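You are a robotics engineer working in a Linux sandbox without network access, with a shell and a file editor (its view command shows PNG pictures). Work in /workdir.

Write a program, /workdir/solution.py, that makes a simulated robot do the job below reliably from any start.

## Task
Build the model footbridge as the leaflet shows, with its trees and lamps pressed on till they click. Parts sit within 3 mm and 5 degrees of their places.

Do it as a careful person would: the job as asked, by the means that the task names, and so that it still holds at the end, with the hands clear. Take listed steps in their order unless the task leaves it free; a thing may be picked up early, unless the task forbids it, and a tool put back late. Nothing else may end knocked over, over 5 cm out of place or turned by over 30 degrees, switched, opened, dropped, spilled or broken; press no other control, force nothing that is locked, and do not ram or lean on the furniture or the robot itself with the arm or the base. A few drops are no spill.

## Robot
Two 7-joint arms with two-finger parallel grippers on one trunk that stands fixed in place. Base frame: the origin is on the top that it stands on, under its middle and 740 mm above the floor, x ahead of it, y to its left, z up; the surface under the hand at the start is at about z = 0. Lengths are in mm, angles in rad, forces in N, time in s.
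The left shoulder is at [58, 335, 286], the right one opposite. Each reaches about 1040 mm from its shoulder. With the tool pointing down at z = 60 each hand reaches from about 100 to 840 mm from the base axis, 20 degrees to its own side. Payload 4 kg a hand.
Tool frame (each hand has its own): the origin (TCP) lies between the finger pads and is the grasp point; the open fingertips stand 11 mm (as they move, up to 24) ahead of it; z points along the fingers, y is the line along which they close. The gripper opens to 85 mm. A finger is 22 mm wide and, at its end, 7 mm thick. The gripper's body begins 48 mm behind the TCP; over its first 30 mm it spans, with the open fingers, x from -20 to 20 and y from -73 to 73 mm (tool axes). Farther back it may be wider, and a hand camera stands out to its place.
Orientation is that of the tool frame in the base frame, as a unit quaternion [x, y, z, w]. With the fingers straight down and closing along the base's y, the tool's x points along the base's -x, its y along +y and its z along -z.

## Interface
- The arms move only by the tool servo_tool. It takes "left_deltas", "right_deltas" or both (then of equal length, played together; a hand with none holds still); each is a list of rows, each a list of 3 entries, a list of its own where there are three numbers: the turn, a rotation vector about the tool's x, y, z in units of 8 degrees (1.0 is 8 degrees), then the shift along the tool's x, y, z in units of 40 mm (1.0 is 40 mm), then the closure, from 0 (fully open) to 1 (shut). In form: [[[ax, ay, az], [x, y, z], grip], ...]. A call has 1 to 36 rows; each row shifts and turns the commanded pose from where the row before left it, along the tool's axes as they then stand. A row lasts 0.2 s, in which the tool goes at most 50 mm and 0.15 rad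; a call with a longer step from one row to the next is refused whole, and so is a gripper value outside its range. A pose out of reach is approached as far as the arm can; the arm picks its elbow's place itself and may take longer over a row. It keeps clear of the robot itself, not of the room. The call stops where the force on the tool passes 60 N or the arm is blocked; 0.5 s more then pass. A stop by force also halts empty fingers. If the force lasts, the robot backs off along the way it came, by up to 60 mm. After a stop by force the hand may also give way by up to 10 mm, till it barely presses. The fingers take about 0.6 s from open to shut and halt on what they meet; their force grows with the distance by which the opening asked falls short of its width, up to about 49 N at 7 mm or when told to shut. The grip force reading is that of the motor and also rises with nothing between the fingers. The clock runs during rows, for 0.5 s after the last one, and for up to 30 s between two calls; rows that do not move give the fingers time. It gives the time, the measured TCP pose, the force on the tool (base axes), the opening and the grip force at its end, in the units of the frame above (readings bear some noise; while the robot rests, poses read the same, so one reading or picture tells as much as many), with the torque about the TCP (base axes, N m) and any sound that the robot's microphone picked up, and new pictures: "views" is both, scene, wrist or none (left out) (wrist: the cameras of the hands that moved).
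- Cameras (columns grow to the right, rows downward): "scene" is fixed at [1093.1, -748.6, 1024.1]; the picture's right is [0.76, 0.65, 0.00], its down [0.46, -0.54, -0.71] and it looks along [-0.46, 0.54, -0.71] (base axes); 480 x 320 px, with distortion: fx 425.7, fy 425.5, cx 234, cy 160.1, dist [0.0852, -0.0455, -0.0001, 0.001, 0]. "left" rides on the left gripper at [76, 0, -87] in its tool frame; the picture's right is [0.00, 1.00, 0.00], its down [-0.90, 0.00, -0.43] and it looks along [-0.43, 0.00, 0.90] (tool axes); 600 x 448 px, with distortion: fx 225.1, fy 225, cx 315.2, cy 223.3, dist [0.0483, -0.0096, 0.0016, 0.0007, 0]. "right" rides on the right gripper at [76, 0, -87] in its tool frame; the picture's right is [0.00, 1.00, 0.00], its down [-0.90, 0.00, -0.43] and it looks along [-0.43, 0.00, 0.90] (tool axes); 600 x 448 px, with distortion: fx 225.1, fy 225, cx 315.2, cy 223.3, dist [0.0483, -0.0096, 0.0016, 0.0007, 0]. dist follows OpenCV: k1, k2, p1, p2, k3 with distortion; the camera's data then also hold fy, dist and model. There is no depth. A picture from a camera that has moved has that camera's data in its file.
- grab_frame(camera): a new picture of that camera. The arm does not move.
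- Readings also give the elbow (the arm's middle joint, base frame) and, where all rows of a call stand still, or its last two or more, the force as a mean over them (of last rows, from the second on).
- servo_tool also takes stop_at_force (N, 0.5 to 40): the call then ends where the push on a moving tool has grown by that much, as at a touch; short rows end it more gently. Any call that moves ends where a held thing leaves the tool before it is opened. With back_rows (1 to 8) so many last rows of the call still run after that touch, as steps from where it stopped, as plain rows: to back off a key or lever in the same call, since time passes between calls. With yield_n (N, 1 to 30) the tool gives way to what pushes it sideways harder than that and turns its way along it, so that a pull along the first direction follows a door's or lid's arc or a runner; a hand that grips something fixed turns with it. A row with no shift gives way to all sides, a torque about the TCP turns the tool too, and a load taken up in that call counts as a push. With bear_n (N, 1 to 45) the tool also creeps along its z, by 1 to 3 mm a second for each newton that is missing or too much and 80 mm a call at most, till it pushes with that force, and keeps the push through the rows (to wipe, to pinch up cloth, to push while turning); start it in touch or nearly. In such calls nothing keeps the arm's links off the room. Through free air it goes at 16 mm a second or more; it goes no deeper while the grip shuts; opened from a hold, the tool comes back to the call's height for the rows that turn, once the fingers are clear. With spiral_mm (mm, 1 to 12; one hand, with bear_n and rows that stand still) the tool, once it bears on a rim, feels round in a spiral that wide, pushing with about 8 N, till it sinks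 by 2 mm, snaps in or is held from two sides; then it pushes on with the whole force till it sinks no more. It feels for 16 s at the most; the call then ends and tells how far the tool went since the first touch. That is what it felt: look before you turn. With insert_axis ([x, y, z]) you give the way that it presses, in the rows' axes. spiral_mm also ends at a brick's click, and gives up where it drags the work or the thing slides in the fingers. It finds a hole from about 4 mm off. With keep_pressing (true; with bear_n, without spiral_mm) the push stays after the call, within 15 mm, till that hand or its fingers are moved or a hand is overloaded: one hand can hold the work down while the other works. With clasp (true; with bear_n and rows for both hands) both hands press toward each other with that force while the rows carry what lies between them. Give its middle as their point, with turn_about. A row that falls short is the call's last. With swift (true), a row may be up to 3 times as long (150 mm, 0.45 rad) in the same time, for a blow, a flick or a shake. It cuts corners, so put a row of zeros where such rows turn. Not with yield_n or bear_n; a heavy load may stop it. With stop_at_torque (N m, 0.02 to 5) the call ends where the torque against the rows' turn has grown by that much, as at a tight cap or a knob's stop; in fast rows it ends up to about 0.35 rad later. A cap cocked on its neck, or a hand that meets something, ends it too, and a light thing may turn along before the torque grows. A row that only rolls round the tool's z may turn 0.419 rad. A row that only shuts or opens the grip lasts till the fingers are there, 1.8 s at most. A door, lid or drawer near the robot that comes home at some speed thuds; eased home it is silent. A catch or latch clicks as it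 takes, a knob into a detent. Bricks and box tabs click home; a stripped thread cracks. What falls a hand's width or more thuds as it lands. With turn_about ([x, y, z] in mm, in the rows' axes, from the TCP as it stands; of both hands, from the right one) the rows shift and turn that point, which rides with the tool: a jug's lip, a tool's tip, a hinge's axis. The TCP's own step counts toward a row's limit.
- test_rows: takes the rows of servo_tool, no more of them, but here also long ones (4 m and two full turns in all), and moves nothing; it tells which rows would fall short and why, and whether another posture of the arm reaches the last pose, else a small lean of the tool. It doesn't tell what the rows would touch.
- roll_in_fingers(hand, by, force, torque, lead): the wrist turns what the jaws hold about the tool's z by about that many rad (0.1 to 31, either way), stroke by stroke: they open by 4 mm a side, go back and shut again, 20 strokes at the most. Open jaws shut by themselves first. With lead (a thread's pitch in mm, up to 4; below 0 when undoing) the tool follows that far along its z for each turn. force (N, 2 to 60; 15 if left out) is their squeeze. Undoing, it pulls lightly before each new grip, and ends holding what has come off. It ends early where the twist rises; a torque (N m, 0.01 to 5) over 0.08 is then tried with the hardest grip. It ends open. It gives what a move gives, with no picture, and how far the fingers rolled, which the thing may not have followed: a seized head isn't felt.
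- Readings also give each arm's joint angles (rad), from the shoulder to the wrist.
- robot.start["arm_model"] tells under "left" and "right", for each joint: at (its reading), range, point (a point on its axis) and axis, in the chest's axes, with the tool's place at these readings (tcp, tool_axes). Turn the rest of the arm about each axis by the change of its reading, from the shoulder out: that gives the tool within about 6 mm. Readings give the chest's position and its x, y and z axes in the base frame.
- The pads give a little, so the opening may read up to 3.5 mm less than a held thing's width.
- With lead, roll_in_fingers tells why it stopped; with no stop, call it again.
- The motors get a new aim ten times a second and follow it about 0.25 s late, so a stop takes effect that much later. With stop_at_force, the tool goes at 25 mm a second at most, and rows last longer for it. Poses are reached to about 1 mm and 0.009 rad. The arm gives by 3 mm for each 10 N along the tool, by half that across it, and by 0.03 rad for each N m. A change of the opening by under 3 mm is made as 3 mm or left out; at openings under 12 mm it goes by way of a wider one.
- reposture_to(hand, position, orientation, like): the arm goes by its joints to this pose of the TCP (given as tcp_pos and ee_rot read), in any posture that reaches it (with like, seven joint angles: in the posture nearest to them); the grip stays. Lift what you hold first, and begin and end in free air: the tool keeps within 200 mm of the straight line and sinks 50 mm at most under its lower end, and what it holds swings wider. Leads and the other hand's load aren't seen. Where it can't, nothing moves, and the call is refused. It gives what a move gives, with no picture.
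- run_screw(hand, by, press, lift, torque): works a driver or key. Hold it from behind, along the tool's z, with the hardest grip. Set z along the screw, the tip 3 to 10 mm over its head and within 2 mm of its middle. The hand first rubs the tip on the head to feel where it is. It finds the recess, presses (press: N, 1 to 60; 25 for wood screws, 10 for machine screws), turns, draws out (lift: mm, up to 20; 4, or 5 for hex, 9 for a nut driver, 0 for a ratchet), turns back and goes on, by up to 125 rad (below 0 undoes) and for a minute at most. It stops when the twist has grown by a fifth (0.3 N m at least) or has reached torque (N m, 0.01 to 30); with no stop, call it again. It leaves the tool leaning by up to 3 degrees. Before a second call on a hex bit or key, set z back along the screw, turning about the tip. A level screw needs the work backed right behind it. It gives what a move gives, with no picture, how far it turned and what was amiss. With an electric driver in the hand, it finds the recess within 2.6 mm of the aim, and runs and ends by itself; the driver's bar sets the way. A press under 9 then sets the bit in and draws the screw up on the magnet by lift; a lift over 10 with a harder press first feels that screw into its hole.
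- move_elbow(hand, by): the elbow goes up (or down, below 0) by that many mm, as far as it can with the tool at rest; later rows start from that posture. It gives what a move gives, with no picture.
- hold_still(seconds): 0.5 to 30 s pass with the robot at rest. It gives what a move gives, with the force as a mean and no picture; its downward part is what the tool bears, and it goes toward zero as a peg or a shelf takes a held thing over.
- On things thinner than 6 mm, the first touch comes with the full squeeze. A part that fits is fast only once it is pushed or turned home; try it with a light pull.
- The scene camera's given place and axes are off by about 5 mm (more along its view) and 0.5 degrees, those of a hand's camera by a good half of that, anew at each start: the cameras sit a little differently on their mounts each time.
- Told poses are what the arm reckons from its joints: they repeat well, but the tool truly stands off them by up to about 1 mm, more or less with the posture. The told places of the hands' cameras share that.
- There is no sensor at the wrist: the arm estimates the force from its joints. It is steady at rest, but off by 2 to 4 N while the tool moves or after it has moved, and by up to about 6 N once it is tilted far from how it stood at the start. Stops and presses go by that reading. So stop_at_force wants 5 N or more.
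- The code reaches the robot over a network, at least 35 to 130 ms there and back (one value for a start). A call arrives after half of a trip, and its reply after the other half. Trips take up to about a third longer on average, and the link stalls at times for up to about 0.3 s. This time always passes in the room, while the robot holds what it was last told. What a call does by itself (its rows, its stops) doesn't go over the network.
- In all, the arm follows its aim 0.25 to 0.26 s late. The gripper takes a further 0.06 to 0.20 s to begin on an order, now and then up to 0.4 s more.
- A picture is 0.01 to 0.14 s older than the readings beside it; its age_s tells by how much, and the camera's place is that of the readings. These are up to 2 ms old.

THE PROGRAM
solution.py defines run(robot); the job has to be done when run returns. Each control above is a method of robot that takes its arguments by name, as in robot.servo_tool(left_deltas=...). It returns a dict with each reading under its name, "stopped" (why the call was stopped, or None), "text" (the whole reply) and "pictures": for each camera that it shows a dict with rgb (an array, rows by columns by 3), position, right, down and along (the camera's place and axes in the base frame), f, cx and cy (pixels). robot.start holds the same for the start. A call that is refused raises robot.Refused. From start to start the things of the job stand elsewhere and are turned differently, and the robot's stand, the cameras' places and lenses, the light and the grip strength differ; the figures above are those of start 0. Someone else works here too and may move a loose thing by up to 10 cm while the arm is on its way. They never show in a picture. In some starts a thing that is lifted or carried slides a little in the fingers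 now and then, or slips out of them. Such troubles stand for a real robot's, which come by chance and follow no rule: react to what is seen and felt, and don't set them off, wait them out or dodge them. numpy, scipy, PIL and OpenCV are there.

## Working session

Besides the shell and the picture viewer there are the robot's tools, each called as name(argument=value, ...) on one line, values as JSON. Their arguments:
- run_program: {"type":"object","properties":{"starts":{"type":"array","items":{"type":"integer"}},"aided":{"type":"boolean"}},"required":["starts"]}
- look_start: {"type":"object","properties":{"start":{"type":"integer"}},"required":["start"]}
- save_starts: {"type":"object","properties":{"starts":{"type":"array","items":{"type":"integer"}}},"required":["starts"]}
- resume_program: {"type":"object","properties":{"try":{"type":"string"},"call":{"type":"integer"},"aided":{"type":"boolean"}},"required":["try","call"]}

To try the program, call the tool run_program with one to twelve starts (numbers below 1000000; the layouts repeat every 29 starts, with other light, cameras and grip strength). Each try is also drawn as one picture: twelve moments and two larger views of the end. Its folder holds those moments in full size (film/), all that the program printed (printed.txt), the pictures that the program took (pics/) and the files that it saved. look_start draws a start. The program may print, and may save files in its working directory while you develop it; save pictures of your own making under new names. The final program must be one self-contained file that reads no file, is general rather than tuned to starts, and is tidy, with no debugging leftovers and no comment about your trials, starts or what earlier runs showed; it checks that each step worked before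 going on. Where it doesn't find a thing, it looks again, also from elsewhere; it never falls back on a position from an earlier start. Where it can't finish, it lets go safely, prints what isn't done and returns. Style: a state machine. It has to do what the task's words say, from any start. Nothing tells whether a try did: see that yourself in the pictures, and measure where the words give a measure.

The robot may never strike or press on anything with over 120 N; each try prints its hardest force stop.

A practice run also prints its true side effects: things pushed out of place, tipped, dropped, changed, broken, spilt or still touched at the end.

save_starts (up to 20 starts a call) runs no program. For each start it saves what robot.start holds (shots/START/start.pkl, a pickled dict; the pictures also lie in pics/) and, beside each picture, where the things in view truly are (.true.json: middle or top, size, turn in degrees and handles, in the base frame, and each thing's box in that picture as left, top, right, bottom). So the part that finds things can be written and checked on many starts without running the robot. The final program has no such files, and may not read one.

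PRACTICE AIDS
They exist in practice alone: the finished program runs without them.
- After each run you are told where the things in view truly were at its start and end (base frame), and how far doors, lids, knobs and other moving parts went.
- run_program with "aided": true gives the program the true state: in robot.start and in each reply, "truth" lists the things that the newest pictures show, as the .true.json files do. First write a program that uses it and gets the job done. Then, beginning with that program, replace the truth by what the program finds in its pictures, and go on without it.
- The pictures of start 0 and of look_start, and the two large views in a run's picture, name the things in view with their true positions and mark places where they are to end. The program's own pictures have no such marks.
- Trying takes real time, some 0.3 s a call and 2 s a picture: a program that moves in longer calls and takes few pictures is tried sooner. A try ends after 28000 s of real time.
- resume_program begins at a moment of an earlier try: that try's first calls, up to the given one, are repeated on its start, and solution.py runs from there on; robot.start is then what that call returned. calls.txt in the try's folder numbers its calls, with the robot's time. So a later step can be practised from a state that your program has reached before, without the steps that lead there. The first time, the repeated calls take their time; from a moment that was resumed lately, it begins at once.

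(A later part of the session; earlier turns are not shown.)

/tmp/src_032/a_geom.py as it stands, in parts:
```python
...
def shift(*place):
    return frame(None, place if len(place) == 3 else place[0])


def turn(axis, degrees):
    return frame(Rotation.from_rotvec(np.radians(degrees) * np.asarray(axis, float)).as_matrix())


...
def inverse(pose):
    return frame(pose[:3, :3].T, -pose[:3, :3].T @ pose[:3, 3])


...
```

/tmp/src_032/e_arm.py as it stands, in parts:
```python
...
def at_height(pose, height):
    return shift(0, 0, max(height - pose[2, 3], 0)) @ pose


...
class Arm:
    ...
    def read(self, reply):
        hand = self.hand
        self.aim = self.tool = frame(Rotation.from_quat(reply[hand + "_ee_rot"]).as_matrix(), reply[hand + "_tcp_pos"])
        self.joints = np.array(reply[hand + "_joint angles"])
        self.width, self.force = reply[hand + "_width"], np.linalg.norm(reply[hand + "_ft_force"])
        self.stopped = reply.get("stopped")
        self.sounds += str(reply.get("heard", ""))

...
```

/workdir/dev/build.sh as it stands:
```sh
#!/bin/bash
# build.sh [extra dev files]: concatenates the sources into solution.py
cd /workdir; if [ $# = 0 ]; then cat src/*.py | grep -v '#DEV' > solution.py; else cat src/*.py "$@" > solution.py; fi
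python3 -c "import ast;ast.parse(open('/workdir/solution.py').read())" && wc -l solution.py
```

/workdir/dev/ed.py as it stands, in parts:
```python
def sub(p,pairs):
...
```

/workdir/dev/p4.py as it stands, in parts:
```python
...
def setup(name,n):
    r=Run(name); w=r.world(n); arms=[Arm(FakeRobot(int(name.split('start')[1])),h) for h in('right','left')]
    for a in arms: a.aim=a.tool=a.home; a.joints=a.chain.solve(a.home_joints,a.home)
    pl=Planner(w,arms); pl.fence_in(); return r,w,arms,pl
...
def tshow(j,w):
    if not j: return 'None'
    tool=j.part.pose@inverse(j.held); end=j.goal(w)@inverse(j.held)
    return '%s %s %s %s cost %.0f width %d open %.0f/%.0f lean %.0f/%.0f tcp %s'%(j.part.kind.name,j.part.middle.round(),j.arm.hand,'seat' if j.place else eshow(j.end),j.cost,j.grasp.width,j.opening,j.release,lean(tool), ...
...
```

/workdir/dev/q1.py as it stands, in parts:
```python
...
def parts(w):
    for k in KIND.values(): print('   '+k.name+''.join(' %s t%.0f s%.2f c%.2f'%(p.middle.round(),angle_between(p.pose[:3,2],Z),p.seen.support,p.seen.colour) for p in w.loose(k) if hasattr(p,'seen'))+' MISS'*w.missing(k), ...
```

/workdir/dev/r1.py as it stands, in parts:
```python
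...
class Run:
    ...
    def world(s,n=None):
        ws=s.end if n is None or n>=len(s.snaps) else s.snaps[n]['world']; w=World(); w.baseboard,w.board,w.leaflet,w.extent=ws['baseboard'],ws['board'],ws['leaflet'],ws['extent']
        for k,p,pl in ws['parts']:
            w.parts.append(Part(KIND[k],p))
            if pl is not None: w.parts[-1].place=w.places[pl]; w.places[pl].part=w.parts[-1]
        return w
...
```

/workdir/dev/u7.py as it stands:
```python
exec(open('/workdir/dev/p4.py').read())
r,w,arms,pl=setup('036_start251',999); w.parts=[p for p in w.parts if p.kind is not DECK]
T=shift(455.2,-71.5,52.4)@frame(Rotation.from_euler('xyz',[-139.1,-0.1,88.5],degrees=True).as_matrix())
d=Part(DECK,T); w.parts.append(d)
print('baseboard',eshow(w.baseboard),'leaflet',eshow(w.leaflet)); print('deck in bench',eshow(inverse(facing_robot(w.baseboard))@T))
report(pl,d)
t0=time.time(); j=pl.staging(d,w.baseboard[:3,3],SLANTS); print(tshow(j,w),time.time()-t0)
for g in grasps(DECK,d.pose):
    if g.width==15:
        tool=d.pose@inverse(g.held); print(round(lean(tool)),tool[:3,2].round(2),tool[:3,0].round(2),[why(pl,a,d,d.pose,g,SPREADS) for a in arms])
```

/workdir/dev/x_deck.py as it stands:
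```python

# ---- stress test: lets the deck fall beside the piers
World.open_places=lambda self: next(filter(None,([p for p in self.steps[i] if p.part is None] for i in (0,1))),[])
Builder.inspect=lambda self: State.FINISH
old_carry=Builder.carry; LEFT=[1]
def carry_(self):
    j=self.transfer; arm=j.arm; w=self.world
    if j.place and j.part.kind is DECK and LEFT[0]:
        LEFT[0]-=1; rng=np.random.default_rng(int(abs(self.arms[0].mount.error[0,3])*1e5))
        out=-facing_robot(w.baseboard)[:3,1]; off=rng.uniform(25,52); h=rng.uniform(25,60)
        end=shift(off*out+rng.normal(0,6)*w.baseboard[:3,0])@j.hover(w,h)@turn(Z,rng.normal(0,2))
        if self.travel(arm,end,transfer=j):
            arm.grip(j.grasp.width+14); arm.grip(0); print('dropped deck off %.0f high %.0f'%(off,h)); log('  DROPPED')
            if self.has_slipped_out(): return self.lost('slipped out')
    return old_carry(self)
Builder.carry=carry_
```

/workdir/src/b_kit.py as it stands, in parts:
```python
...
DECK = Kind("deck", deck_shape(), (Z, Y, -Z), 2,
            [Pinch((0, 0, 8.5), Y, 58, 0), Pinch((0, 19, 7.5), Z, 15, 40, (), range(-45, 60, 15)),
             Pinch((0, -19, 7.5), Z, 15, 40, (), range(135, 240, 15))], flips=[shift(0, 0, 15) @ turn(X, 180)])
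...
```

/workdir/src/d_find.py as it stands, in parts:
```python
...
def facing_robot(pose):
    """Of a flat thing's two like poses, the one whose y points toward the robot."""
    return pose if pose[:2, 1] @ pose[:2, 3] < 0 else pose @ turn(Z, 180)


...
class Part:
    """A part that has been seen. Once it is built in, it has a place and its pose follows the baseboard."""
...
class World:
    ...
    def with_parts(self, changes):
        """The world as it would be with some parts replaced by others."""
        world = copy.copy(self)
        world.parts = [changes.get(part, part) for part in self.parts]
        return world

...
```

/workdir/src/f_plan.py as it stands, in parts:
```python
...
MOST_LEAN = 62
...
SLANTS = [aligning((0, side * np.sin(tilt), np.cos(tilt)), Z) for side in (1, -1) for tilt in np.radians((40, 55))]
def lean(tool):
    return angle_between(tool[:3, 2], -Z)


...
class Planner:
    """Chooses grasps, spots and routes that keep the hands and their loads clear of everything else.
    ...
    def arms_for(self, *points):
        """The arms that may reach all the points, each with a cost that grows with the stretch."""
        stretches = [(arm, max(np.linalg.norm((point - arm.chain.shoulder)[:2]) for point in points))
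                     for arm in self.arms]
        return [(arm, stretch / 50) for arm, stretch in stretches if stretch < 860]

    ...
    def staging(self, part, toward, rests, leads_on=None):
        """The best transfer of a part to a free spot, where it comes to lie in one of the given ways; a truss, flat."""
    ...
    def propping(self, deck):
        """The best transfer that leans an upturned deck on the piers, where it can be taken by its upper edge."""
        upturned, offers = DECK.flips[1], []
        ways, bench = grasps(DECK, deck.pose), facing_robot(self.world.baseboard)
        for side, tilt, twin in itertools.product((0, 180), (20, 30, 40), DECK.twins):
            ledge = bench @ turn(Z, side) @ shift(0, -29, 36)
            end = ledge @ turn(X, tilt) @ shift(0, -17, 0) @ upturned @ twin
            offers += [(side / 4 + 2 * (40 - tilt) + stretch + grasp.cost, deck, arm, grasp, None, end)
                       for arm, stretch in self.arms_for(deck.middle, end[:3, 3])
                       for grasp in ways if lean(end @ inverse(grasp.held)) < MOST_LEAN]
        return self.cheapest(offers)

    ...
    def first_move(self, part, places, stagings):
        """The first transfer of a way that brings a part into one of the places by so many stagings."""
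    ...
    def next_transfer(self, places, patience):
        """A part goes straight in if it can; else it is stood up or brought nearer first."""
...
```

```bash
cd /workdir && sed -n 1,300p src/d_find.py
```

```text
# ---------------------------------------------------------------- finding things

def spins(angles, axis=Z):
    """Turns about an axis, as an array of poses."""
    poses = np.tile(np.eye(4), (len(angles), 1, 1))
    poses[:, :3, :3] = Rotation.from_rotvec(np.outer(angles, axis)).as_matrix()
    return poses


def first_guesses(kind, rests, seeds, votes, levels, random, count=4000):
    """Poses at rest on one of the levels, each with a point of its surface over a seed."""
    shape = kind.shape
    _, cells, crowd = np.unique(np.round(seeds / (0.3 * shape.radius)), axis=0, return_inverse=True, return_counts=True)
    chance = votes ** 2 / crowd[cells.ravel()]
    seeds = random.choice(seeds, count, p=chance / chance.sum())
    rests = np.array([shift(-kind.lowest(rest) * Z) @ rest for rest in rests])
    poses = spins(random.uniform(0, 2 * np.pi, count)) @ random.choice(rests, count)
    anchors = np.einsum("nij,nj->ni", poses[:, :3, :3], random.choice(kind.look.skin[0], count))
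    poses[:, :2, 3] = (seeds - anchors)[:, :2]
    poses[:, 2, 3] += random.choice(levels, count)
    return poses


def jiggled(kind, poses, step, random, tumbling, floor=TABLE_TOP):
    """Poses shifted and turned at random by about a step; tumbling, some also tilt, rise, or sink to a floor."""
    count, shape = len(poses), kind.shape
    moves = random.normal(size=(count, 6)) * step * random.lognormal(-0.3, 0.6, (count, 1))
    moves[:, [0, 1, 5]] *= tumbling * (random.random((count, 1)) < 0.5)
    moved = poses.copy()
    moved[:, :3, :3] = Rotation.from_rotvec(moves[:, :3] * 1.6 / shape.radius).as_matrix() @ poses[:, :3, :3]
    moved[:, :3, 3] += (poses - moved)[:, :3, :3] @ shape.middle + moves[:, 3:]
    moved[:, 2, 3] -= np.minimum((moved[:, 2, :3] @ shape.corners.T).min(1) + moved[:, 2, 3] - floor, 0)
    return moved


def climb(kind, palette, poses, random, step, wanted, tumbling=False, floor=TABLE_TOP):
    """Lets the better poses climb to the colours that suit them, and gives the best distinct ones."""
    scores = palette.scores(poses)
    for kept, tries, share in ((200, 12, 1), (120, 16, 0.7), (70, 24, 0.5), (40, 30, 0.35), (30, 40, 0.25),
                               (24, 40, 0.17), (24, 40, 0.1)):
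        best = np.argsort(-scores)[:kept]
        poses, scores = poses[best], scores[best]
        tried = jiggled(kind, np.repeat(poses, tries, 0), step * share, random, tumbling, floor)
        results = palette.scores(tried).reshape(-1, tries)
        better = np.flatnonzero(results.max(1) > scores)
        poses[better] = tried[better * tries + results.argmax(1)[better]]
        scores[better] = results.max(1)[better]
    distinct = []
    for pose in poses[np.argsort(-scores)]:
        if all(distance > 0.8 * step or angle > 20 for distance, angle in (kind.mismatch(pose, d) for d in distinct)):
            distinct.append(pose)
    return distinct[:wanted]


def level_prior(kind, pose, mm=4.0):
    """A thing that lies flat may shift and turn, but not tilt or rise."""
    degrees = np.degrees(1.5 * mm / kind.shape.radius)
    return Prior(pose, np.array([0.01, 0.01, degrees]), np.array([mm, mm, 0.02]), about=kind.shape.middle)


def find_flat(kind, views, random, level, expected=None, blanks=None):
    """Finds one of the big things, which lie flat on a known level: anywhere, or around an expected pose."""
    palette = Palette(views, kind.look, blanks)
    if expected is None:
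        seeds, votes = palette.seeds(level + 25, random)
        if len(seeds) == 0:
            return None
        poses = first_guesses(kind, kind.rests, seeds, votes, [level], random, 12000)
    else:
        poses = shift(expected[:3, 3]) @ turn(Z, heading(expected[:3, 0])) @ spins(random.uniform(-0.35, 0.35, 12000))
        poses[:, :2, 3] += random.uniform(-150, 150, (len(poses), 2))
        poses[:, 2, 3] = level - kind.lowest(np.eye(4))
    pose = climb(kind, palette, poses, random, 25, 1)[0]
    total, shown = palette.sums(pose[None])
    return pose if total[0] > 0.25 * shown[0] > 0 else None


def fit_along(kind, views, pose, axis, screens):
    """Fits a big flat thing whose place along one of its axes is known only roughly."""
    starts = [pose @ shift(along * axis) for along in range(-156, 157, 12)]
    fits = [fit(views, kind.shape, start, level_prior(kind, start), (8, 5, 3, 2), screens) for start in starts]
    return best_borne_out(views, kind.shape, fits, screens)


def resting(kind, pose, levels):
    """The poses close to this one in which a thing rests flat on one of the levels."""
    middle, corners = kind.shape.middle, kind.shape.corners
    for rest in kind.rests:
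        up = pose[:3, :3] @ rest[2, :3]
        if kind.is_round and abs(rest[2, 2]) < 0.5:
            up = rest[2, 2] * pose[:3, 2] + np.sqrt(1 - rest[2, 2] ** 2) * unit(Z - pose[2, 2] * pose[:3, 2])
        flat = shift(carry(pose, middle)) @ aligning(up, Z) @ frame(pose[:3, :3]) @ shift(-middle)
        flat = shift(min((level - kind.lowest(flat) for level in levels), key=abs) * Z) @ flat
        if np.linalg.norm(carry(flat, corners) - carry(pose, corners), axis=1).max() < 4.5:
            yield flat


def settle(kind, views, pose, levels, screens):
    """Fits a pose to the edges. A thing that may rest flat is taken to, unless it fits clearly better leaning."""
    shape, spreads = kind.shape, np.array([3, 3, 3 if len(views) > 1 else 0.25])
    free = fit(views, shape, pose, Prior(pose, 4, spreads, about=shape.middle), (4, 3, 2), screens)
    fits = [(fit(views, shape, free, Prior(free, 3, 0.7 * spreads, about=shape.middle), (2, 2), screens), -0.15)]
    fits += [(fit(views, shape, flat, level_prior(kind, flat, 2), reaches, screens), 0)
             for start, reaches in ((pose, (4, 3, 2, 2)), (free, (2, 2))) for flat in resting(kind, start, levels)]
    return max(fits, key=lambda fitted: edge_support(views, shape, fitted[0], screens)[0] + fitted[1])[0]


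def nearest_views(views, point, screens, count=6):
    seeing = [view for view in views if view.sees(point[None])[0]]
    seeing.sort(key=lambda view: np.linalg.norm(view.eye - point) + 200 * (not view.sees(point[None], screens)[0]))
    return seeing[:count]


class Sighting:
    """A fitted pose of a part, and how well its colours and its edges bear it out.

    Far from the project board, where other things stand, its edges have to fit better. Only on its own pegs or in
    its slot may it reach into something.
    """

    def __init__(self, kind, palette, pose, world):
        shape, screens = kind.shape, world.screens()
        views = nearest_views(palette.views, carry(pose, shape.middle), screens)
        self.pose = settle(kind, views, pose, world.levels, screens)
        self.support, length = edge_support(views, shape, self.pose, screens)
        (total,), (shown,) = palette.sums(self.pose[None])
        self.colour = total / max(shown, 1e-6)
        self.merit = np.sqrt(max(total + 0.1 * shown, 0)) * max(self.support - 0.2, 0) * np.sqrt(length)
        self.is_sound = (self.support > (0.33 if world.is_near_board(carry(self.pose, shape.middle)) else 0.52)
                         and self.colour > min(0.05, 1.2 - 2 * self.support) and length > 4 * shape.radius
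                         and (any(np.less(kind.mismatch(self.pose, goal), (11, 15)).all() for goal in world.goals(kind))
                              or overlap(shape, self.pose, world.obstacles()) < max(4.8, 50 * (self.support - 0.45))))


def find_part(kind, views, world):
    """The best sighting of a part of this kind that the world doesn't hold yet, or None.

    A quick search is followed by a thorough one, and then by quick ones round the project board, away from
    whatever misled those.
    """
    palette, levels, random = Palette(views, kind.shape, world.blanks(views)), world.levels, world.random
    seeds, votes = palette.seeds(max(levels) + np.ptp(kind.shape.corners[:, 2]), random)
    leaning = [blend(kind.rests[0], rest, share) for rest in kind.rests[1:] for share in np.arange(0.1, 1.7, 0.1)]
    quick = [(kind.rests[:1], levels, 4, False), (kind.rests[1:], levels, 2, False), (kind.rests, levels, 3, True)]
    thorough = [([rest], [level], 2, False) for rest in kind.rests for level in set(levels)]
    thorough += [(leaning[first:first + 4], levels, 2, True) for first in range(0, len(leaning), 4)]
    thorough += [(leaning[first:first + 8], [level], 2, True)
                 for first in range(0, len(leaning), 8) for level in set(levels) - {TABLE_TOP}]
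    sightings = []
    for searches in (quick, thorough, quick, quick):
        if len(seeds) == 0:
            break
        guesses = [pose for rests, heights, wanted, tumbling in searches
                   for pose in climb(kind, palette, first_guesses(kind, rests, seeds, votes, heights, random), random,
                                     4 + 0.1 * kind.shape.radius, wanted, tumbling, min(heights))]
        scores = palette.scores(np.array(guesses))
        if scores.max() <= 0:
            break
        guesses, fresh = [pose for pose, score in zip(guesses, scores) if score > 0.3 * scores.max()], []
        guesses += [shift(0, 0, high) @ goal for goal in world.goals(kind) for high in (0, 4, 9) if not sightings]
        for _ in range(3):
            fresh += [Sighting(kind, palette, pose @ flip, world) for pose in guesses for flip in kind.flips]
            best = max(fresh, key=lambda seen: seen.merit * (0.3 + seen.is_sound))
            if best.is_sound and best.support > 0.55:
                return best
            guesses = jiggled(kind, np.tile(best.pose, (4, 1, 1)), 3, random, True)
        if sightings:
            tried = cKDTree([carry(seen.pose, kind.shape.middle)[:2] for seen in fresh])
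            untried = (tried.query(seeds[:, :2])[0] > kind.shape.radius) & world.is_near_board(seeds)
            seeds, votes = seeds[untried], votes[untried]
        sightings += fresh
    return max((seen for seen in sightings if seen.is_sound), key=lambda seen: seen.merit, default=None)


def table_extent(views, board):
    """The rectangle, in the project board's axes, in which the pictures show the table."""
    masks = [cv2.erode(np.uint8(view.evidence["table"] > 60), np.ones((9, 9)))[::4, ::4] for view in views]
    points = [view.on_level(np.argwhere(mask)[:, ::-1] * 4, TABLE_TOP) for view, mask in zip(views, masks)]
    low, high = np.percentile(carry(inverse(board), np.vstack(points + [board[:3, 3]])), [0.2, 99.8], axis=0)
    return min(low[0], -410), max(high[0], 410), min(low[1], -170), max(high[1], 170)


def facing_robot(pose):
    """Of a flat thing's two like poses, the one whose y points toward the robot."""
    return pose if pose[:2, 1] @ pose[:2, 3] < 0 else pose @ turn(Z, 180)


def fit_hold(view, shape, held, screens, freedom=1):
    """The pose of a held part in the tool frame, as a picture shows it; freedom scales its play in the pads."""
    pose, pads = view.tool @ held, carry(inverse(held), (0, 0, 10))
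    degrees, mm = np.array([0.7, 0.4 * freedom, 0.7]), np.array([0.7 * freedom, 0.8, 0.4 * freedom])
    prior = Prior(pose, degrees, mm, view.tool, pads)
    return inverse(view.tool) @ fit([view], shape, pose, prior, (4, 3, 2, 2), screens)


def hold_support(view, shape, held, screens):
    """How well a picture bears out a held part."""
    support, length = edge_support([view], shape, view.tool @ held, screens)
    return support * min(length / shape.radius, 1)


class Marks:
    """The edges of a held part just where its hand's camera shows them, weighted by how well they tell of a slide."""

    def __init__(self, view, shape, held, screens):
        self.shape, pose = shape, view.tool @ held
        points, pixels, normals = visible_edges(view, shape, pose, screens)
        shown = np.flatnonzero(borne_out(view, pixels, normals) > 0.2)
        shown = shown[::len(shown) // 400 + 1]
        points, pixels, self.normals = points[shown], pixels[shown], normals[shown]
        pull = np.einsum("ni,nij->nj", self.normals, view.gradient(carry(pose, points))) @ pose[:3, :3]
        self.points = points + pull * (match_edges(view, pixels, self.normals, 2)[0] / np.sum(pull ** 2, 1))[:, None]
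        self.along = unit(np.cross(pull, points - carry(inverse(pose), view.eye)))
        self.weights = np.minimum(np.linalg.norm(pull @ held[[0, 2], :3].T, axis=1), 0.4) ** 2
        self.weights /= self.weights.sum() + 0.1

    def outline(self, _eye):
        return self.points, self.along

    def pixels(self, view, holds):
        poses = view.tool @ holds
        placed = np.einsum("nij,kj->nki", poses[:, :3, :3], self.points) + poses[:, None, :3, 3]
        return view.project(placed.reshape(-1, 3))[0].reshape(len(poses), -1, 2)

    def match(self, view, held):
        return borne_out(view, self.pixels(view, held[None])[0], self.normals) @ self.weights

    def contrasts(self, view, holds):
        """For each pose in the tool frame, how much the picture changes across the marks."""
        pixels = self.pixels(view, holds)
        inner, outer = (sample(view.tone, pixels + side * self.normals) for side in (-1.3, 1.3))
        return sharpness(np.linalg.norm(outer - inner, axis=2) / 3, (inner + outer)[..., 0] / 2) @ self.weights

    def best_slide(self, view, held, screens, random, count=16000):
        """The pose that suits a picture best, among those that a slide between the pads may have led to."""
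        slides = spins(random.normal(0, 0.2, count) * random.random(count), Y)
        falls = np.outer(36 * random.random(count) ** 2.5, view.tool[2, :3])
        slides[:, :3, 3] = (random.normal(0, (3, 1, 4), (count, 3)) - falls) * [1, 0, 1]
        scores = np.concatenate([self.contrasts(view, some @ held) for some in np.array_split(slides, 40)])
        return max((fit_hold(view, self, slide @ held, screens, 5) for slide in slides[np.argsort(-scores)[:12]]),
                   key=lambda pose: self.match(view, pose))

    def follow(self, view, held, screens, random):
        """The part's pose in the tool frame as a later picture shows it, or None; and whether it has slid there."""
        unmoved = self.match(view, held)
        best = held if unmoved > 0.75 else self.best_slide(view, held, screens, random)
        self.debug = self.match(view, best), unmoved, best  #DEV
        if max(self.match(view, best), unmoved) < 0.4:
            return None, True
        has_slid = self.match(view, best) > unmoved + 0.18
        return fit_hold(view, self.shape, best if has_slid else held, screens), has_slid


class Part:
    """A part that has been seen. Once it is built in, it has a place and its pose follows the baseboard."""

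    def __init__(self, kind, pose):
        self.kind, self.pose, self.place = kind, pose, None

    @property
    def middle(self):
        return carry(self.pose, self.kind.shape.middle)


class World:
    """What is known of the things on the table.

    Traces are the points at which parts were lost from sight, and bumps those at which a travelling hand met something.
    """

    def __init__(self):
        self.random = np.random.default_rng(0)
        self.baseboard = self.board = self.leaflet = self.extent = None
        self.steps = leaflet_steps()
        self.places = [place for step in self.steps for place in step]
        self.parts, self.traces, self.bumps = [], [], []
        self.levels = [TABLE_TOP, BOARD_TOP, BOARD_TOP, BOARD_TOP]

    def screens(self, *without):
        """The things that stand up from the table and may hide others."""
        things = [(part.kind.shape, part.pose) for part in self.parts if part not in without]
        return things + ([] if self.leaflet is None else [(LEAFLET.shape, self.leaflet)])

    def things(self, *without):
        return self.screens(*without) + [(ROBOT, np.eye(4))]

    def floors(self):
        flat = (BOARD.shape, self.board), (BASEBOARD.shape, self.baseboard), (TABLE, np.eye(4))
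        return [(shape, pose) for shape, pose in flat if pose is not None]

    def obstacles(self, *without):
        return self.things(*without) + self.floors()

    def blanks(self, views):
        """For each view, the pixels in which no further part can be: off the table, or on known things."""
        table = self.board @ shift(0, 0, TABLE_TOP - BOARD_TOP)
        known = self.things() + [(FITTINGS, self.board)]
        return [view.outside(table, *self.extent) | view.covered(known, 2) for view in views]
```

```bash
cd /workdir && sed -i 's/^d=Part(DECK,T)/T=T@shift(-DECK.shape.middle)\nd=Part(DECK,T)/' dev/u7.py && cat >> dev/u7.py <<'EOF'
for pat in (1,4):
    pl.patience=pat; t0=time.time(); j=pl.first_move(d,w.steps[1],1); print(pat,tshow(j,w),time.time()-t0)
EOF
python3 dev/u7.py; sed -n 296,325p runs/036_start251/log.txt | cut -c1-160
```

```text
baseboard [404.65 -69.91  28.39] e[-0.   -0.3  89.97] leaflet [277.75  12.73   0.  ] e[ 0.   -0.   -4.26]
deck in bench [ -1.55 -55.45  29.68] e[-139.11    0.2    -1.47]
deck [455. -72.  52.] axis [-0.65  0.02 -0.76]
   right (15, 90):ik/leaflet/robot (58, -165):floor/ik (58, -150):ik (58, -135):ik (58, 135):floor (58, 150):floor (58, 165):floor (58, 180):floor
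   left (15, 90):ik/leaflet/robot/spread (58, -165):floor (58, -150):floor (58, -135):floor (58, 135):ik (58, 150):ik (58, 165):ik (58, 180):ik
None 0.5116140842437744
49 [ 0.76 -0.02 -0.65] [-0.03 -1.   -0.  ] ['ik', 'ik']
49 [ 0.76 -0.02 -0.65] [0.03 1.   0.  ] ['ik', 'ik']
51 [ 0.72 -0.28 -0.63] [-0.22 -0.96  0.17] ['ik', 'ik']
51 [ 0.72 -0.28 -0.63] [ 0.22  0.96 -0.17] ['ik', 'ik']
51 [ 0.74  0.24 -0.63] [ 0.17 -0.97 -0.17] ['ik', 'leaflet/robot']
51 [ 0.74  0.24 -0.63] [-0.17  0.97  0.17] ['ik', 'leaflet/robot']
55 [ 0.64 -0.52 -0.57] [-0.4  -0.86  0.33] ['leaflet/robot', 'leaflet/robot']
55 [ 0.64 -0.52 -0.57] [ 0.4   0.86 -0.33] ['leaflet/robot', 'leaflet/robot']
56 [ 0.67  0.48 -0.57] [ 0.36 -0.88 -0.33] ['ik', 'spread']
56 [ 0.67  0.48 -0.57] [-0.36  0.88  0.33] ['ik', 'spread']
49 [ 0.76 -0.02 -0.65] [-0.03 -1.   -0.  ] ['ik', 'ik']
49 [ 0.76 -0.02 -0.65] [0.03 1.   0.  ] ['ik', 'ik']
51 [ 0.72 -0.28 -0.63] [-0.22 -0.96  0.17] ['ik', 'ik']
51 [ 0.72 -0.28 -0.63] [ 0.22  0.96 -0.17] ['ik', 'ik']
51 [ 0.74  0.24 -0.63] [ 0.17 -0.97 -0.17] ['ik', 'leaflet/robot']
51 [ 0.74  0.24 -0.63] [-0.17  0.97  0.17] ['ik', 'leaflet/robot']
55 [ 0.64 -0.52 -0.57] [-0.4  -0.86  0.33] ['leaflet/robot', 'leaflet/robot']
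55 [ 0.64 -0.52 -0.57] [ 0.4   0.86 -0.33] ['leaflet/robot', 'leaflet/robot']
56 [ 0.67  0.48 -0.57] [ 0.36 -0.88 -0.33] ['ik', 'spread']
56 [ 0.67  0.48 -0.57] [-0.36  0.88  0.33] ['ik', 'spread']
49 [ 0.76 -0.02 -0.65] [-0.03 -1.   -0.  ] ['ik', 'ik']
49 [ 0.76 -0.02 -0.65] [0.03 1.   0.  ] ['ik', 'ik']
51 [ 0.72 -0.28 -0.63] [-0.22 -0.96  0.17] ['ik', 'ik']
51 [ 0.72 -0.28 -0.63] [ 0.22  0.96 -0.17] ['ik', 'ik']
51 [ 0.74  0.24 -0.63] [ 0.17 -0.97 -0.17] ['ik', 'ik']
51 [ 0.74  0.24 -0.63] [-0.17  0.97  0.17] ['ik', 'ik']
55 [ 0.64 -0.52 -0.57] [-0.4  -0.86  0.33] ['leaflet/robot', 'leaflet/robot']
55 [ 0.64 -0.52 -0.57] [ 0.4   0.86 -0.33] ['leaflet/robot', 'leaflet/robot']
56 [ 0.67  0.48 -0.57] [ 0.36 -0.88 -0.33] ['ik', 'spread']
56 [ 0.67  0.48 -0.57] [-0.36  0.88  0.33] ['ik', 'spread']
1 None 0.955162763595581
4 None 0.9481608867645264
  SETBACK the deck didn't stay
SEARCH
  t424.1 r tcp[451.8 -70.4 162.1] w85.1 g0 F[2. 2. 2.]  
  view 48 right
  t428.1 r tcp[452.1 -69.9 161.8] w85.1 g0 F[1. 1. 1.]  
  view 49 right
  t432.1 r tcp[451.9 -70.1 162.3] w85.1 g0 F[ 0. -2.  2.]  
  view 50 right
  t436.1 r tcp[451.9 -69.6 161.7] w85.1 g0 F[-1. -0.  4.]  
  view 51 right
  part truss [ 455.1 -379.9   54.6] [   0.   -0. -180.] 0.56 c0.93
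  part truss [ 455.1 -435.    54.7] [   0.   -0. -180.] 0.60 c0.84
  part stair [518.8 377.1  25.5] [  -0.     0.  -179.4] 0.61 c0.79
  part stair [619.7 216.7  37.5] [ -0.   -0.  173.6] 0.54 c0.92
  part tree [290.8 249.4  18.5] [-180.   -80.6  152.7] 0.69 c0.74
  part tree [627.1 162.   27.2] [180.  -90.  147.3] 0.65 c0.69
  part cross beam [ 361.  -340.1   16.5] [   0.    -0.  -127.8] 0.69 c0.80
  part cross beam [ 572.2 -342.1   16.5] [  0.    0.  -74.9] 0.64 c0.93
  part cross beam [ 555.2 -238.1   16.6] [  0.1  -2.6 -90.1] 0.73 c0.84
  part lamp [574.8 159.6  54. ] [ 0. -0. 90.] 0.73 c0.56
  part lamp [574.6 104.6  54. ] [ 0. -0. 90.] 0.75 c0.57
  part deck [455.2 -71.5  52.4] [-139.1   -0.1   88.5] 0.58 c0.98
  cpu 27 s
CHOOSE
  t470.2 r tcp[ 407.3 -514.6  330.2] w85.1 g0 F[ 2. -0.  3.]  
  t472.9 r tcp[ 406.6 -514.9  329.9] w85.1 g0 F[ 0. -1.  1.]  
  cpu 28 s
FREE
  FORGET deck [455. -71.  52.]
  SETBACK no deck is to be had
```

```bash
cd /workdir && cp -r src /tmp/src_036 && python3 - <<'EOF'
exec(open('/workdir/dev/ed.py').read())
sub('src/f_plan.py',[('''        for side, tilt, twin in itertools.product((0, 180), (20, 30, 40), DECK.twins):
            ledge = bench @ turn(Z, side) @ shift(0, -29, 36)
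            end = ledge @ turn(X, tilt) @ shift(0, -17, 0) @ upturned @ twin
            offers += [(side / 4 + 2 * (40 - tilt) + stretch + grasp.cost, deck, arm, grasp, None, end)
                       for arm, stretch in self.arms_for(deck.middle, end[:3, 3])
                       for grasp in ways if lean(end @ inverse(grasp.held)) < MOST_LEAN]
''','''        for side in (0, 180):
            ledge = bench @ turn(Z, side) @ shift(0, -29, 36)
            propped = Part(DECK, ledge @ turn(X, 40) @ shift(0, -26, 0) @ upturned)
            is_handy = Planner(self.world.with_parts({deck: propped}), self.arms).staging(propped, ledge[:3, 3], SLANTS)
            for tilt, twin in itertools.product((20, 30, 40), DECK.twins):
                end = ledge @ turn(X, tilt) @ shift(0, -17, 0) @ upturned @ twin
                cost = (0 if is_handy else 150) + side / 4 + 2 * (40 - tilt)
                offers += [(cost + stretch + grasp.cost, deck, arm, grasp, None, end)
                           for arm, stretch in self.arms_for(deck.middle, end[:3, 3])
                           for grasp in ways if lean(end @ inverse(grasp.held)) < MOST_LEAN]
''')])
EOF
dev/build.sh dev/hooks.py; cat > dev/u8.py <<'EOF'
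exec(open('/workdir/dev/p4.py').read())
for name in ('036_start251','036_start249','036_start254','036_start258','036_start261','035_start256','035_start257','035_start260'):
    r,w,arms,pl=setup(name,999); w.parts=[p for p in w.parts if p.kind is not DECK]
    B=facing_robot(w.baseboard)
    d=Part(DECK,at_height(B@shift(0,-138,0),12)@DECK.flips[1]); w.parts.append(d); t0=time.time()
    j=pl.next_transfer(w.steps[1],1) or pl.next_transfer(w.steps[1],4)
    print(name,w.baseboard[:3,3].round(),tshow(j,w),'%.0fs'%(time.time()-t0),flush=True)
EOF
python3 dev/u8.py; cat dev/meas.py | head -20
```

```text
2571 solution.py
036_start251 [405. -70.  28.] deck [543. -70.  36.] right [353.43 -70.09  68.88] e[-150.      0.3   -90.03] cost 75 width 58 open 76/66 lean 0/30 tcp [-0.  0. -0.] 11s
036_start249 [ 458. -164.   28.] deck [ 596. -164.   35.] right [ 406.6  -163.65   68.15] e[-150.01   -0.14  -89.98] cost 78 width 58 open 76/66 lean 15/33 tcp [-2.  0.  0.] 5s
036_start254 [455. -70.  28.] deck [593. -70.  36.] right [403.26 -69.65  68.25] e[-149.87   -0.2   -89.97] cost 76 width 58 open 76/66 lean 0/30 tcp [-0.  0. -0.] 7s
036_start258 [456. -65.  28.] deck [594. -63.  36.] right [507.54 -63.93  68.5 ] e[-150.12    0.12   90.83] cost 30 width 58 open 76/66 lean 0/30 tcp [-0.  0. -0.] 6s
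036_start261 [454. -70.  28.] deck [592. -70.  36.] right [403.19 -70.11  68.49] e[-149.96    0.05  -89.97] cost 83 width 58 open 76/66 lean 0/30 tcp [-0.  0. -0.] 7s
035_start256 [ 475. -125.   28.] deck [ 613. -109.   36.] right [ 526.35 -119.09   68.59] e[-150.01   -0.01   96.41] cost 30 width 58 open 76/66 lean 0/30 tcp [-0.  0. -0.] 6s
035_start257 [ 448. -153.   28.] deck [ 585. -144.   35.] left [ 396.68 -155.79   68.27] e[-150.11    0.04  -86.51] cost 81 width 58 open 76/66 lean 15/33 tcp [2. 0. 0.] 6s
035_start260 [450. -67.  28.] deck [588. -69.  36.] right [398.42 -66.8   68.07] e[-149.87    0.04  -90.55] cost 76 width 58 open 76/66 lean 0/30 tcp [-0.  0. -0.] 6s
import sys,pickle,glob,time
for f in sorted(glob.glob('/workdir/src/*.py')): exec(compile(open(f).read(),f,'exec'))
np.set_printoptions(precision=2, suppress=True, linewidth=160)
def V(f,hand):
    d=pickle.load(open(f,'rb')); L=d['last']
    tool=frame(Rotation.from_quat(L[hand+'_ee_rot']).as_matrix(),L[hand+'_tcp_pos'])
    v=View(d['pic'],MOUNT[hand],tool,L[hand+'_width']); v.name=f.split('/')[-1][:-4]; v.hand=hand; v.last=L
    return v
def ortho(s,T,x0,x1,y0,y1,res):
    xs=np.arange(x0,x1,res);ys=np.arange(y1,y0,-res); gx,gy=np.meshgrid(xs,ys)
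    u,ok=s.project(carry(T,np.c_[gx.ravel(),gy.ravel(),0*gx.ravel()])); u[~ok]=-100; u=u.reshape(*gx.shape,2).astype(np.float32)
    return cv2.remap(np.ascontiguousarray(s.rgb),u[...,0],u[...,1],cv2.INTER_CUBIC)
def grid(im,x0,x1,y0,y1,res,step=10):
    im=im.copy(); o=im.copy()
    for x in np.arange(np.ceil(x0/step)*step,x1,step):
        c=int(round((x-x0)/res)); cv2.line(o,(c,0),(c,im.shape[0]),(0,255,255),1); cv2.putText(im,'%d'%x,(c+2,12),0,0.4,(255,0,255),1);cv2.putText(o,'%d'%x,(c+2,12),0,0.4,(255,0,255),1)
    for y in np.arange(np.ceil(y0/step)*step,y1,step):
        r=int(round((y1-y)/res)); cv2.line(o,(0,r),(im.shape[1],r),(0,255,255),1); cv2.putText(im,'%d'%y,(2,r-2),0,0.4,(255,0,255),1);cv2.putText(o,'%d'%y,(2,r-2),0,0.4,(255,0,255),1)
    return cv2.addWeighted(im,0.65,o,0.35,0)
def og(v,T,x0,x1,y0,y1,res,step=10,gain=1): return grid(np.clip(ortho(v,T,x0,x1,y0,y1,res)*float(gain),0,255).astype(np.uint8),x0,x1,y0,y1,res,step)
```

```bash
cd /workdir && dev/build.sh dev/hooks.py dev/x_deck.py && awk 'length>120' src/*.py | head
```

```text
2587 solution.py
```

run_program(starts=[251,254,257])

```text
start 251: the program ran to its end; ended at 706 s after 323 calls; force stops 0; side effects: none; picture: runs/037_start251/film.png
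truly, at the start (base frame, mm): bridge baseboard middle [405.0, -70.0, 25.0], turned 90.0 degrees; bridge deck middle [560.0, -70.0, 20.0], turned 90.0 degrees; bridge pier middle [521.0, 186.0, 36.0], turned 153.0 degrees; bridge stair middle [620.0, 217.0, 38.0], turned 173.0 degrees; bridge truss middle [455.0, -380.0, 55.0], turned -180.0 degrees; bridge pier middle [523.0, 298.0, 36.0], turned 150.0 degrees; bridge stair middle [519.0, 377.0, 26.0], turned -179.0 degrees; bridge truss middle [455.0, -435.0, 55.0], turned -180.0 degrees; cross beam middle [555.0, -238.0, 17.0], turned 90.0 degrees; cross beam middle [361.0, -340.0, 17.0], turned 52.0 degrees; cross beam middle [572.0, -342.0, 17.0], turned 105.0 degrees; model street lamp middle [575.0, 105.0, 54.0], turned 90.0 degrees; model tree middle [628.0, 162.0, 27.0], turned -123.0 degrees; model street lamp middle [575.0, 160.0, 54.0], turned 90.0 degrees; model tree middle [291.0, 250.0, 18.0], turned -104.0 degrees; bridge leaflet middle [185.0, 20.0, 133.0], turned 86.0 degrees
truly, at the end (base frame, mm): bridge baseboard middle [405.0, -70.0, 25.0], turned 90.0 degrees; bridge deck middle [406.0, -69.0, 72.0], turned -90.0 degrees; bridge pier middle [405.0, -175.0, 52.0], turned 90.0 degrees; bridge stair middle [620.0, 217.0, 38.0], turned 173.0 degrees; bridge truss middle [455.0, -380.0, 55.0], turned -180.0 degrees; bridge pier middle [405.0, 35.0, 52.0], turned 91.0 degrees; bridge stair middle [519.0, 377.0, 26.0], turned -179.0 degrees; bridge truss middle [455.0, -435.0, 55.0], turned -180.0 degrees; cross beam middle [555.0, -238.0, 17.0], turned 90.0 degrees; cross beam middle [361.0, -340.0, 17.0], turned 52.0 degrees; cross beam middle [572.0, -342.0, 17.0], turned 105.0 degrees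; model street lamp middle [575.0, 105.0, 54.0], turned 90.0 degrees; model tree middle [628.0, 162.0, 27.0], turned -123.0 degrees; model street lamp middle [575.0, 160.0, 54.0], turned 90.0 degrees; model tree middle [290.0, 248.0, 18.0], turned -100.0 degrees; orange t-shirt middle [130.0, -544.0, 39.0], its own corners (two of the hem, then the upper outer ends) [[135.0, -463.0, 6.0], [153.0, -539.0, 5.0], [32.0, -560.0, 5.0], [203.0, -483.0, 7.0]], the middle of its top edge [77.0, -636.0, 6.0], 17% lying open
Setback: the pier isn't where it was
Setback: the pier slipped out
dropped deck off 30 high 45
Setback: the deck slipped out
Setback: no deck is to be had
Setback: no deck is to be had
Setback: the deck didn't stay
Setback: the deck slid in the fingers
Setback: the deck was missed
Not in place: stair, stair, truss, truss, cross beam, cross beam, cross beam, tree, tree, lamp, lamp
views 79 calls 171 cpu 331

start 254: the program ran to its end; ended at 1131 s after 401 calls; force stops 0; side effects: none; picture: runs/037_start254/film.png
truly, at the start (base frame, mm): bridge baseboard middle [455.0, -70.0, 25.0], turned 90.0 degrees; bridge deck middle [610.0, -70.0, 20.0], turned 90.0 degrees; bridge pier middle [514.0, 180.0, 36.0], turned -112.0 degrees; bridge stair middle [341.0, 267.0, 32.0], turned -9.0 degrees; bridge truss middle [505.0, -380.0, 55.0], turned 180.0 degrees; bridge pier middle [576.0, 294.0, 36.0], turned -97.0 degrees; bridge stair middle [354.0, 339.0, 34.0], turned 149.0 degrees; bridge truss middle [505.0, -435.0, 55.0], turned 180.0 degrees; cross beam middle [409.0, -329.0, 17.0], turned -58.0 degrees; cross beam middle [651.0, -320.0, 17.0], turned 41.0 degrees; cross beam middle [478.0, -323.0, 17.0], turned 49.0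 degrees; model street lamp middle [625.0, 105.0, 54.0], turned 90.0 degrees; model tree middle [478.0, 371.0, 15.0], turned 51.0 degrees; model street lamp middle [625.0, 160.0, 54.0], turned 90.0 degrees; model tree middle [670.0, 378.0, 15.0], turned 21.0 degrees; bridge leaflet middle [212.0, -38.0, 133.0], turned 92.0 degrees
truly, at the end (base frame, mm): bridge baseboard middle [455.0, -70.0, 25.0], turned 90.0 degrees; bridge deck middle [552.0, -62.0, 28.0], turned 91.0 degrees; bridge pier middle [455.0, -175.0, 52.0], turned -90.0 degrees; bridge stair middle [341.0, 267.0, 32.0], turned -9.0 degrees; bridge truss middle [505.0, -380.0, 55.0], turned 180.0 degrees; bridge pier middle [454.0, 35.0, 52.0], turned 90.0 degrees; bridge stair middle [353.0, 339.0, 34.0], turned 149.0 degrees; bridge truss middle [505.0, -435.0, 55.0], turned 180.0 degrees; cross beam middle [409.0, -329.0, 17.0], turned -58.0 degrees; cross beam middle [651.0, -320.0, 17.0], turned 41.0 degrees; cross beam middle [478.0, -323.0, 17.0], turned 49.0 degrees; model street lamp middle [625.0, 105.0, 54.0], turned 90.0 degrees; model tree middle [478.0, 371.0, 15.0], turned 51.0 degrees; model street lamp middle [625.0, 160.0, 54.0], turned 90.0 degrees; model tree middle [670.0, 378.0, 15.0], turned 21.0 degrees; orange t-shirt middle [180.0, -544.0, 39.0], its own corners (two of the hem, then the upper outer ends) [[185.0, -463.0, 6.0], [203.0, -539.0, 5.0], [82.0, -560.0, 5.0], [253.0, -483.0, 7.0]], the middle of its top edge [127.0, -636.0, 6.0], 17% lying open
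Setback: the pier slipped out
Setback: no pier is to be had
dropped deck off 40 high 57
Setback: the deck slipped out
Setback: no deck is to be had
Setback: no deck is to be had
Setback: no deck is to be had
Setback: no deck is to be had
Setback: no deck is to be had
Setback: no deck is to be had
Setback: no deck is to be had
Setback: no deck is to be had
Setback: no deck is to be had
Setback: no deck is to be had
Setback: no deck is to be had
Setback: no deck is to be had
Setback: no deck is to be had
Not in place: deck, stair, stair, truss, truss, cross beam, cross beam, cross beam, tree, tree, lamp, lamp
views 102 calls 190 cpu 552

start 257: the program ran to its end; ended at 483 s after 236 calls; force stops 0; side effects: none; picture: runs/037_start257/film.png
truly, at the start (base frame, mm): bridge baseboard middle [447.0, -153.0, 25.0], turned -86.0 degrees; bridge deck middle [610.0, -70.0, 20.0], turned 90.0 degrees; bridge pier middle [525.0, 195.0, 36.0], turned 90.0 degrees; bridge stair middle [629.0, 360.0, 32.0], turned 40.0 degrees; bridge truss middle [505.0, -380.0, 55.0], turned -180.0 degrees; bridge pier middle [525.0, 275.0, 36.0], turned 90.0 degrees; bridge stair middle [383.0, 208.0, 38.0], turned -60.0 degrees; bridge truss middle [505.0, -435.0, 55.0], turned -180.0 degrees; cross beam middle [673.0, -152.0, 17.0], turned -9.0 degrees; cross beam middle [575.0, -279.0, 17.0], turned -79.0 degrees; cross beam middle [638.0, -253.0, 17.0], turned 4.0 degrees; model street lamp middle [625.0, 105.0, 54.0], turned 90.0 degrees; model tree middle [385.0, 374.0, 15.0], turned 160.0 degrees; model street lamp middle [625.0, 160.0, 54.0], turned 90.0 degrees; model tree middle [671.0, 170.0, 27.0], turned 163.0 degrees; bridge leaflet middle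 [237.0, -66.0, 133.0], turned 90.0 degrees
truly, at the end (base frame, mm): bridge baseboard middle [447.0, -153.0, 25.0], turned -87.0 degrees; bridge deck middle [447.0, -154.0, 72.0], turned -87.0 degrees; bridge pier middle [442.0, -49.0, 52.0], turned 92.0 degrees; bridge stair middle [629.0, 360.0, 32.0], turned 40.0 degrees; bridge truss middle [505.0, -380.0, 55.0], turned -180.0 degrees; bridge pier middle [452.0, -258.0, 52.0], turned 93.0 degrees; bridge stair middle [383.0, 208.0, 38.0], turned -60.0 degrees; bridge truss middle [505.0, -435.0, 55.0], turned -180.0 degrees; cross beam middle [673.0, -152.0, 17.0], turned -9.0 degrees; cross beam middle [575.0, -279.0, 17.0], turned -79.0 degrees; cross beam middle [638.0, -253.0, 17.0], turned 4.0 degrees; model street lamp middle [625.0, 105.0, 54.0], turned 90.0 degrees; model tree middle [385.0, 374.0, 15.0], turned 160.0 degrees; model street lamp middle [625.0, 160.0, 54.0], turned 90.0 degrees; model tree middle [671.0, 170.0, 27.0], turned 163.0 degrees; orange t-shirt middle [180.0, -544.0, 39.0], its own corners (two of the hem, then the upper outer ends) [[185.0, -463.0, 6.0], [203.0, -539.0, 5.0], [82.0, -560.0, 5.0], [253.0, -483.0, 7.0]], the middle of its top edge [127.0, -636.0, 6.0], 17% lying open
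dropped deck off 33 high 44
Setback: the deck slipped out
Setback: the deck isn't where it was
Setback: the deck didn't stay
Not in place: stair, stair, truss, truss, cross beam, cross beam, cross beam, tree, tree, lamp, lamp
views 58 calls 126 cpu 168
```

```bash
cd /workdir && grep "plan.* deck\|part deck\|refit deck\|DRAG\|SETBACK" runs/037_start254/log.txt | cut -c1-150 | head -50; grep -n -A12 "DRAG (" runs/037_start254/log.txt | cut -c1-150 | head -60
```

```text
  part deck [610.5 -69.6  19.5] [ -0.   -0.  -90.3] 0.66 c0.88
  SETBACK the pier slipped out
  part deck [610.5 -69.6  19.5] [ -0.   -0.  -90.3] 0.66 c0.88
  SETBACK no pier is to be had
  part deck [610.5 -69.6  19.5] [ -0.   -0.  -90.3] 0.66 c0.88
  plan deck [610. -70.  20.] right place 2 cost 18 width 58 open 76/66 lean 0/0 cam 90/90 tcp in part [ 0.    0.   22.07]
  SETBACK the deck slipped out
  part deck [551.9 -61.9  27.6] [162.5  -0.1 -89.3] 0.74 c0.98
  SETBACK no deck is to be had
  part deck [551.9 -61.8  27.8] [162.8  -0.1 -89.3] 0.73 c0.97
  DRAG None
  SETBACK no deck is to be had
  part deck [551.6 -61.9  27.9] [162.4   0.  -89.3] 0.72 c0.97
  SETBACK no deck is to be had
  part deck [551.9 -61.7  27.9] [162.5  -0.  -89.3] 0.72 c0.97
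  DRAG None
  SETBACK no deck is to be had
  part deck [551.7 -61.9  27.9] [162.5  -0.2 -89.3] 0.73 c0.97
  SETBACK no deck is to be had
  part deck [551.7 -61.9  27.9] [162.5  -0.1 -89.3] 0.73 c0.97
  DRAG None
  SETBACK no deck is to be had
  part deck [551.7 -62.   27.8] [162.6  -0.1 -89.3] 0.73 c0.97
  SETBACK no deck is to be had
  part deck [551.8 -62.   27.5] [162.9  -0.  -89.3] 0.74 c0.97
  DRAG None
  SETBACK no deck is to be had
  part deck [551.5 -61.8  27.9] [162.4   0.1 -89.3] 0.72 c0.97
  SETBACK no deck is to be had
  part deck [552.  -62.   27.6] [162.4  -0.  -89.3] 0.73 c0.97
  DRAG None
  SETBACK no deck is to be had
  part deck [551.9 -62.   27.9] [-162.6    0.    90.7] 0.73 c0.97
  SETBACK no deck is to be had
  part deck [552.  -62.   27.7] [-162.7   -0.1   90.7] 0.73 c0.97
  DRAG None
  SETBACK no deck is to be had
  part deck [551.8 -61.9  27.7] [162.6  -0.  -89.3] 0.74 c0.97
  SETBACK no deck is to be had
```

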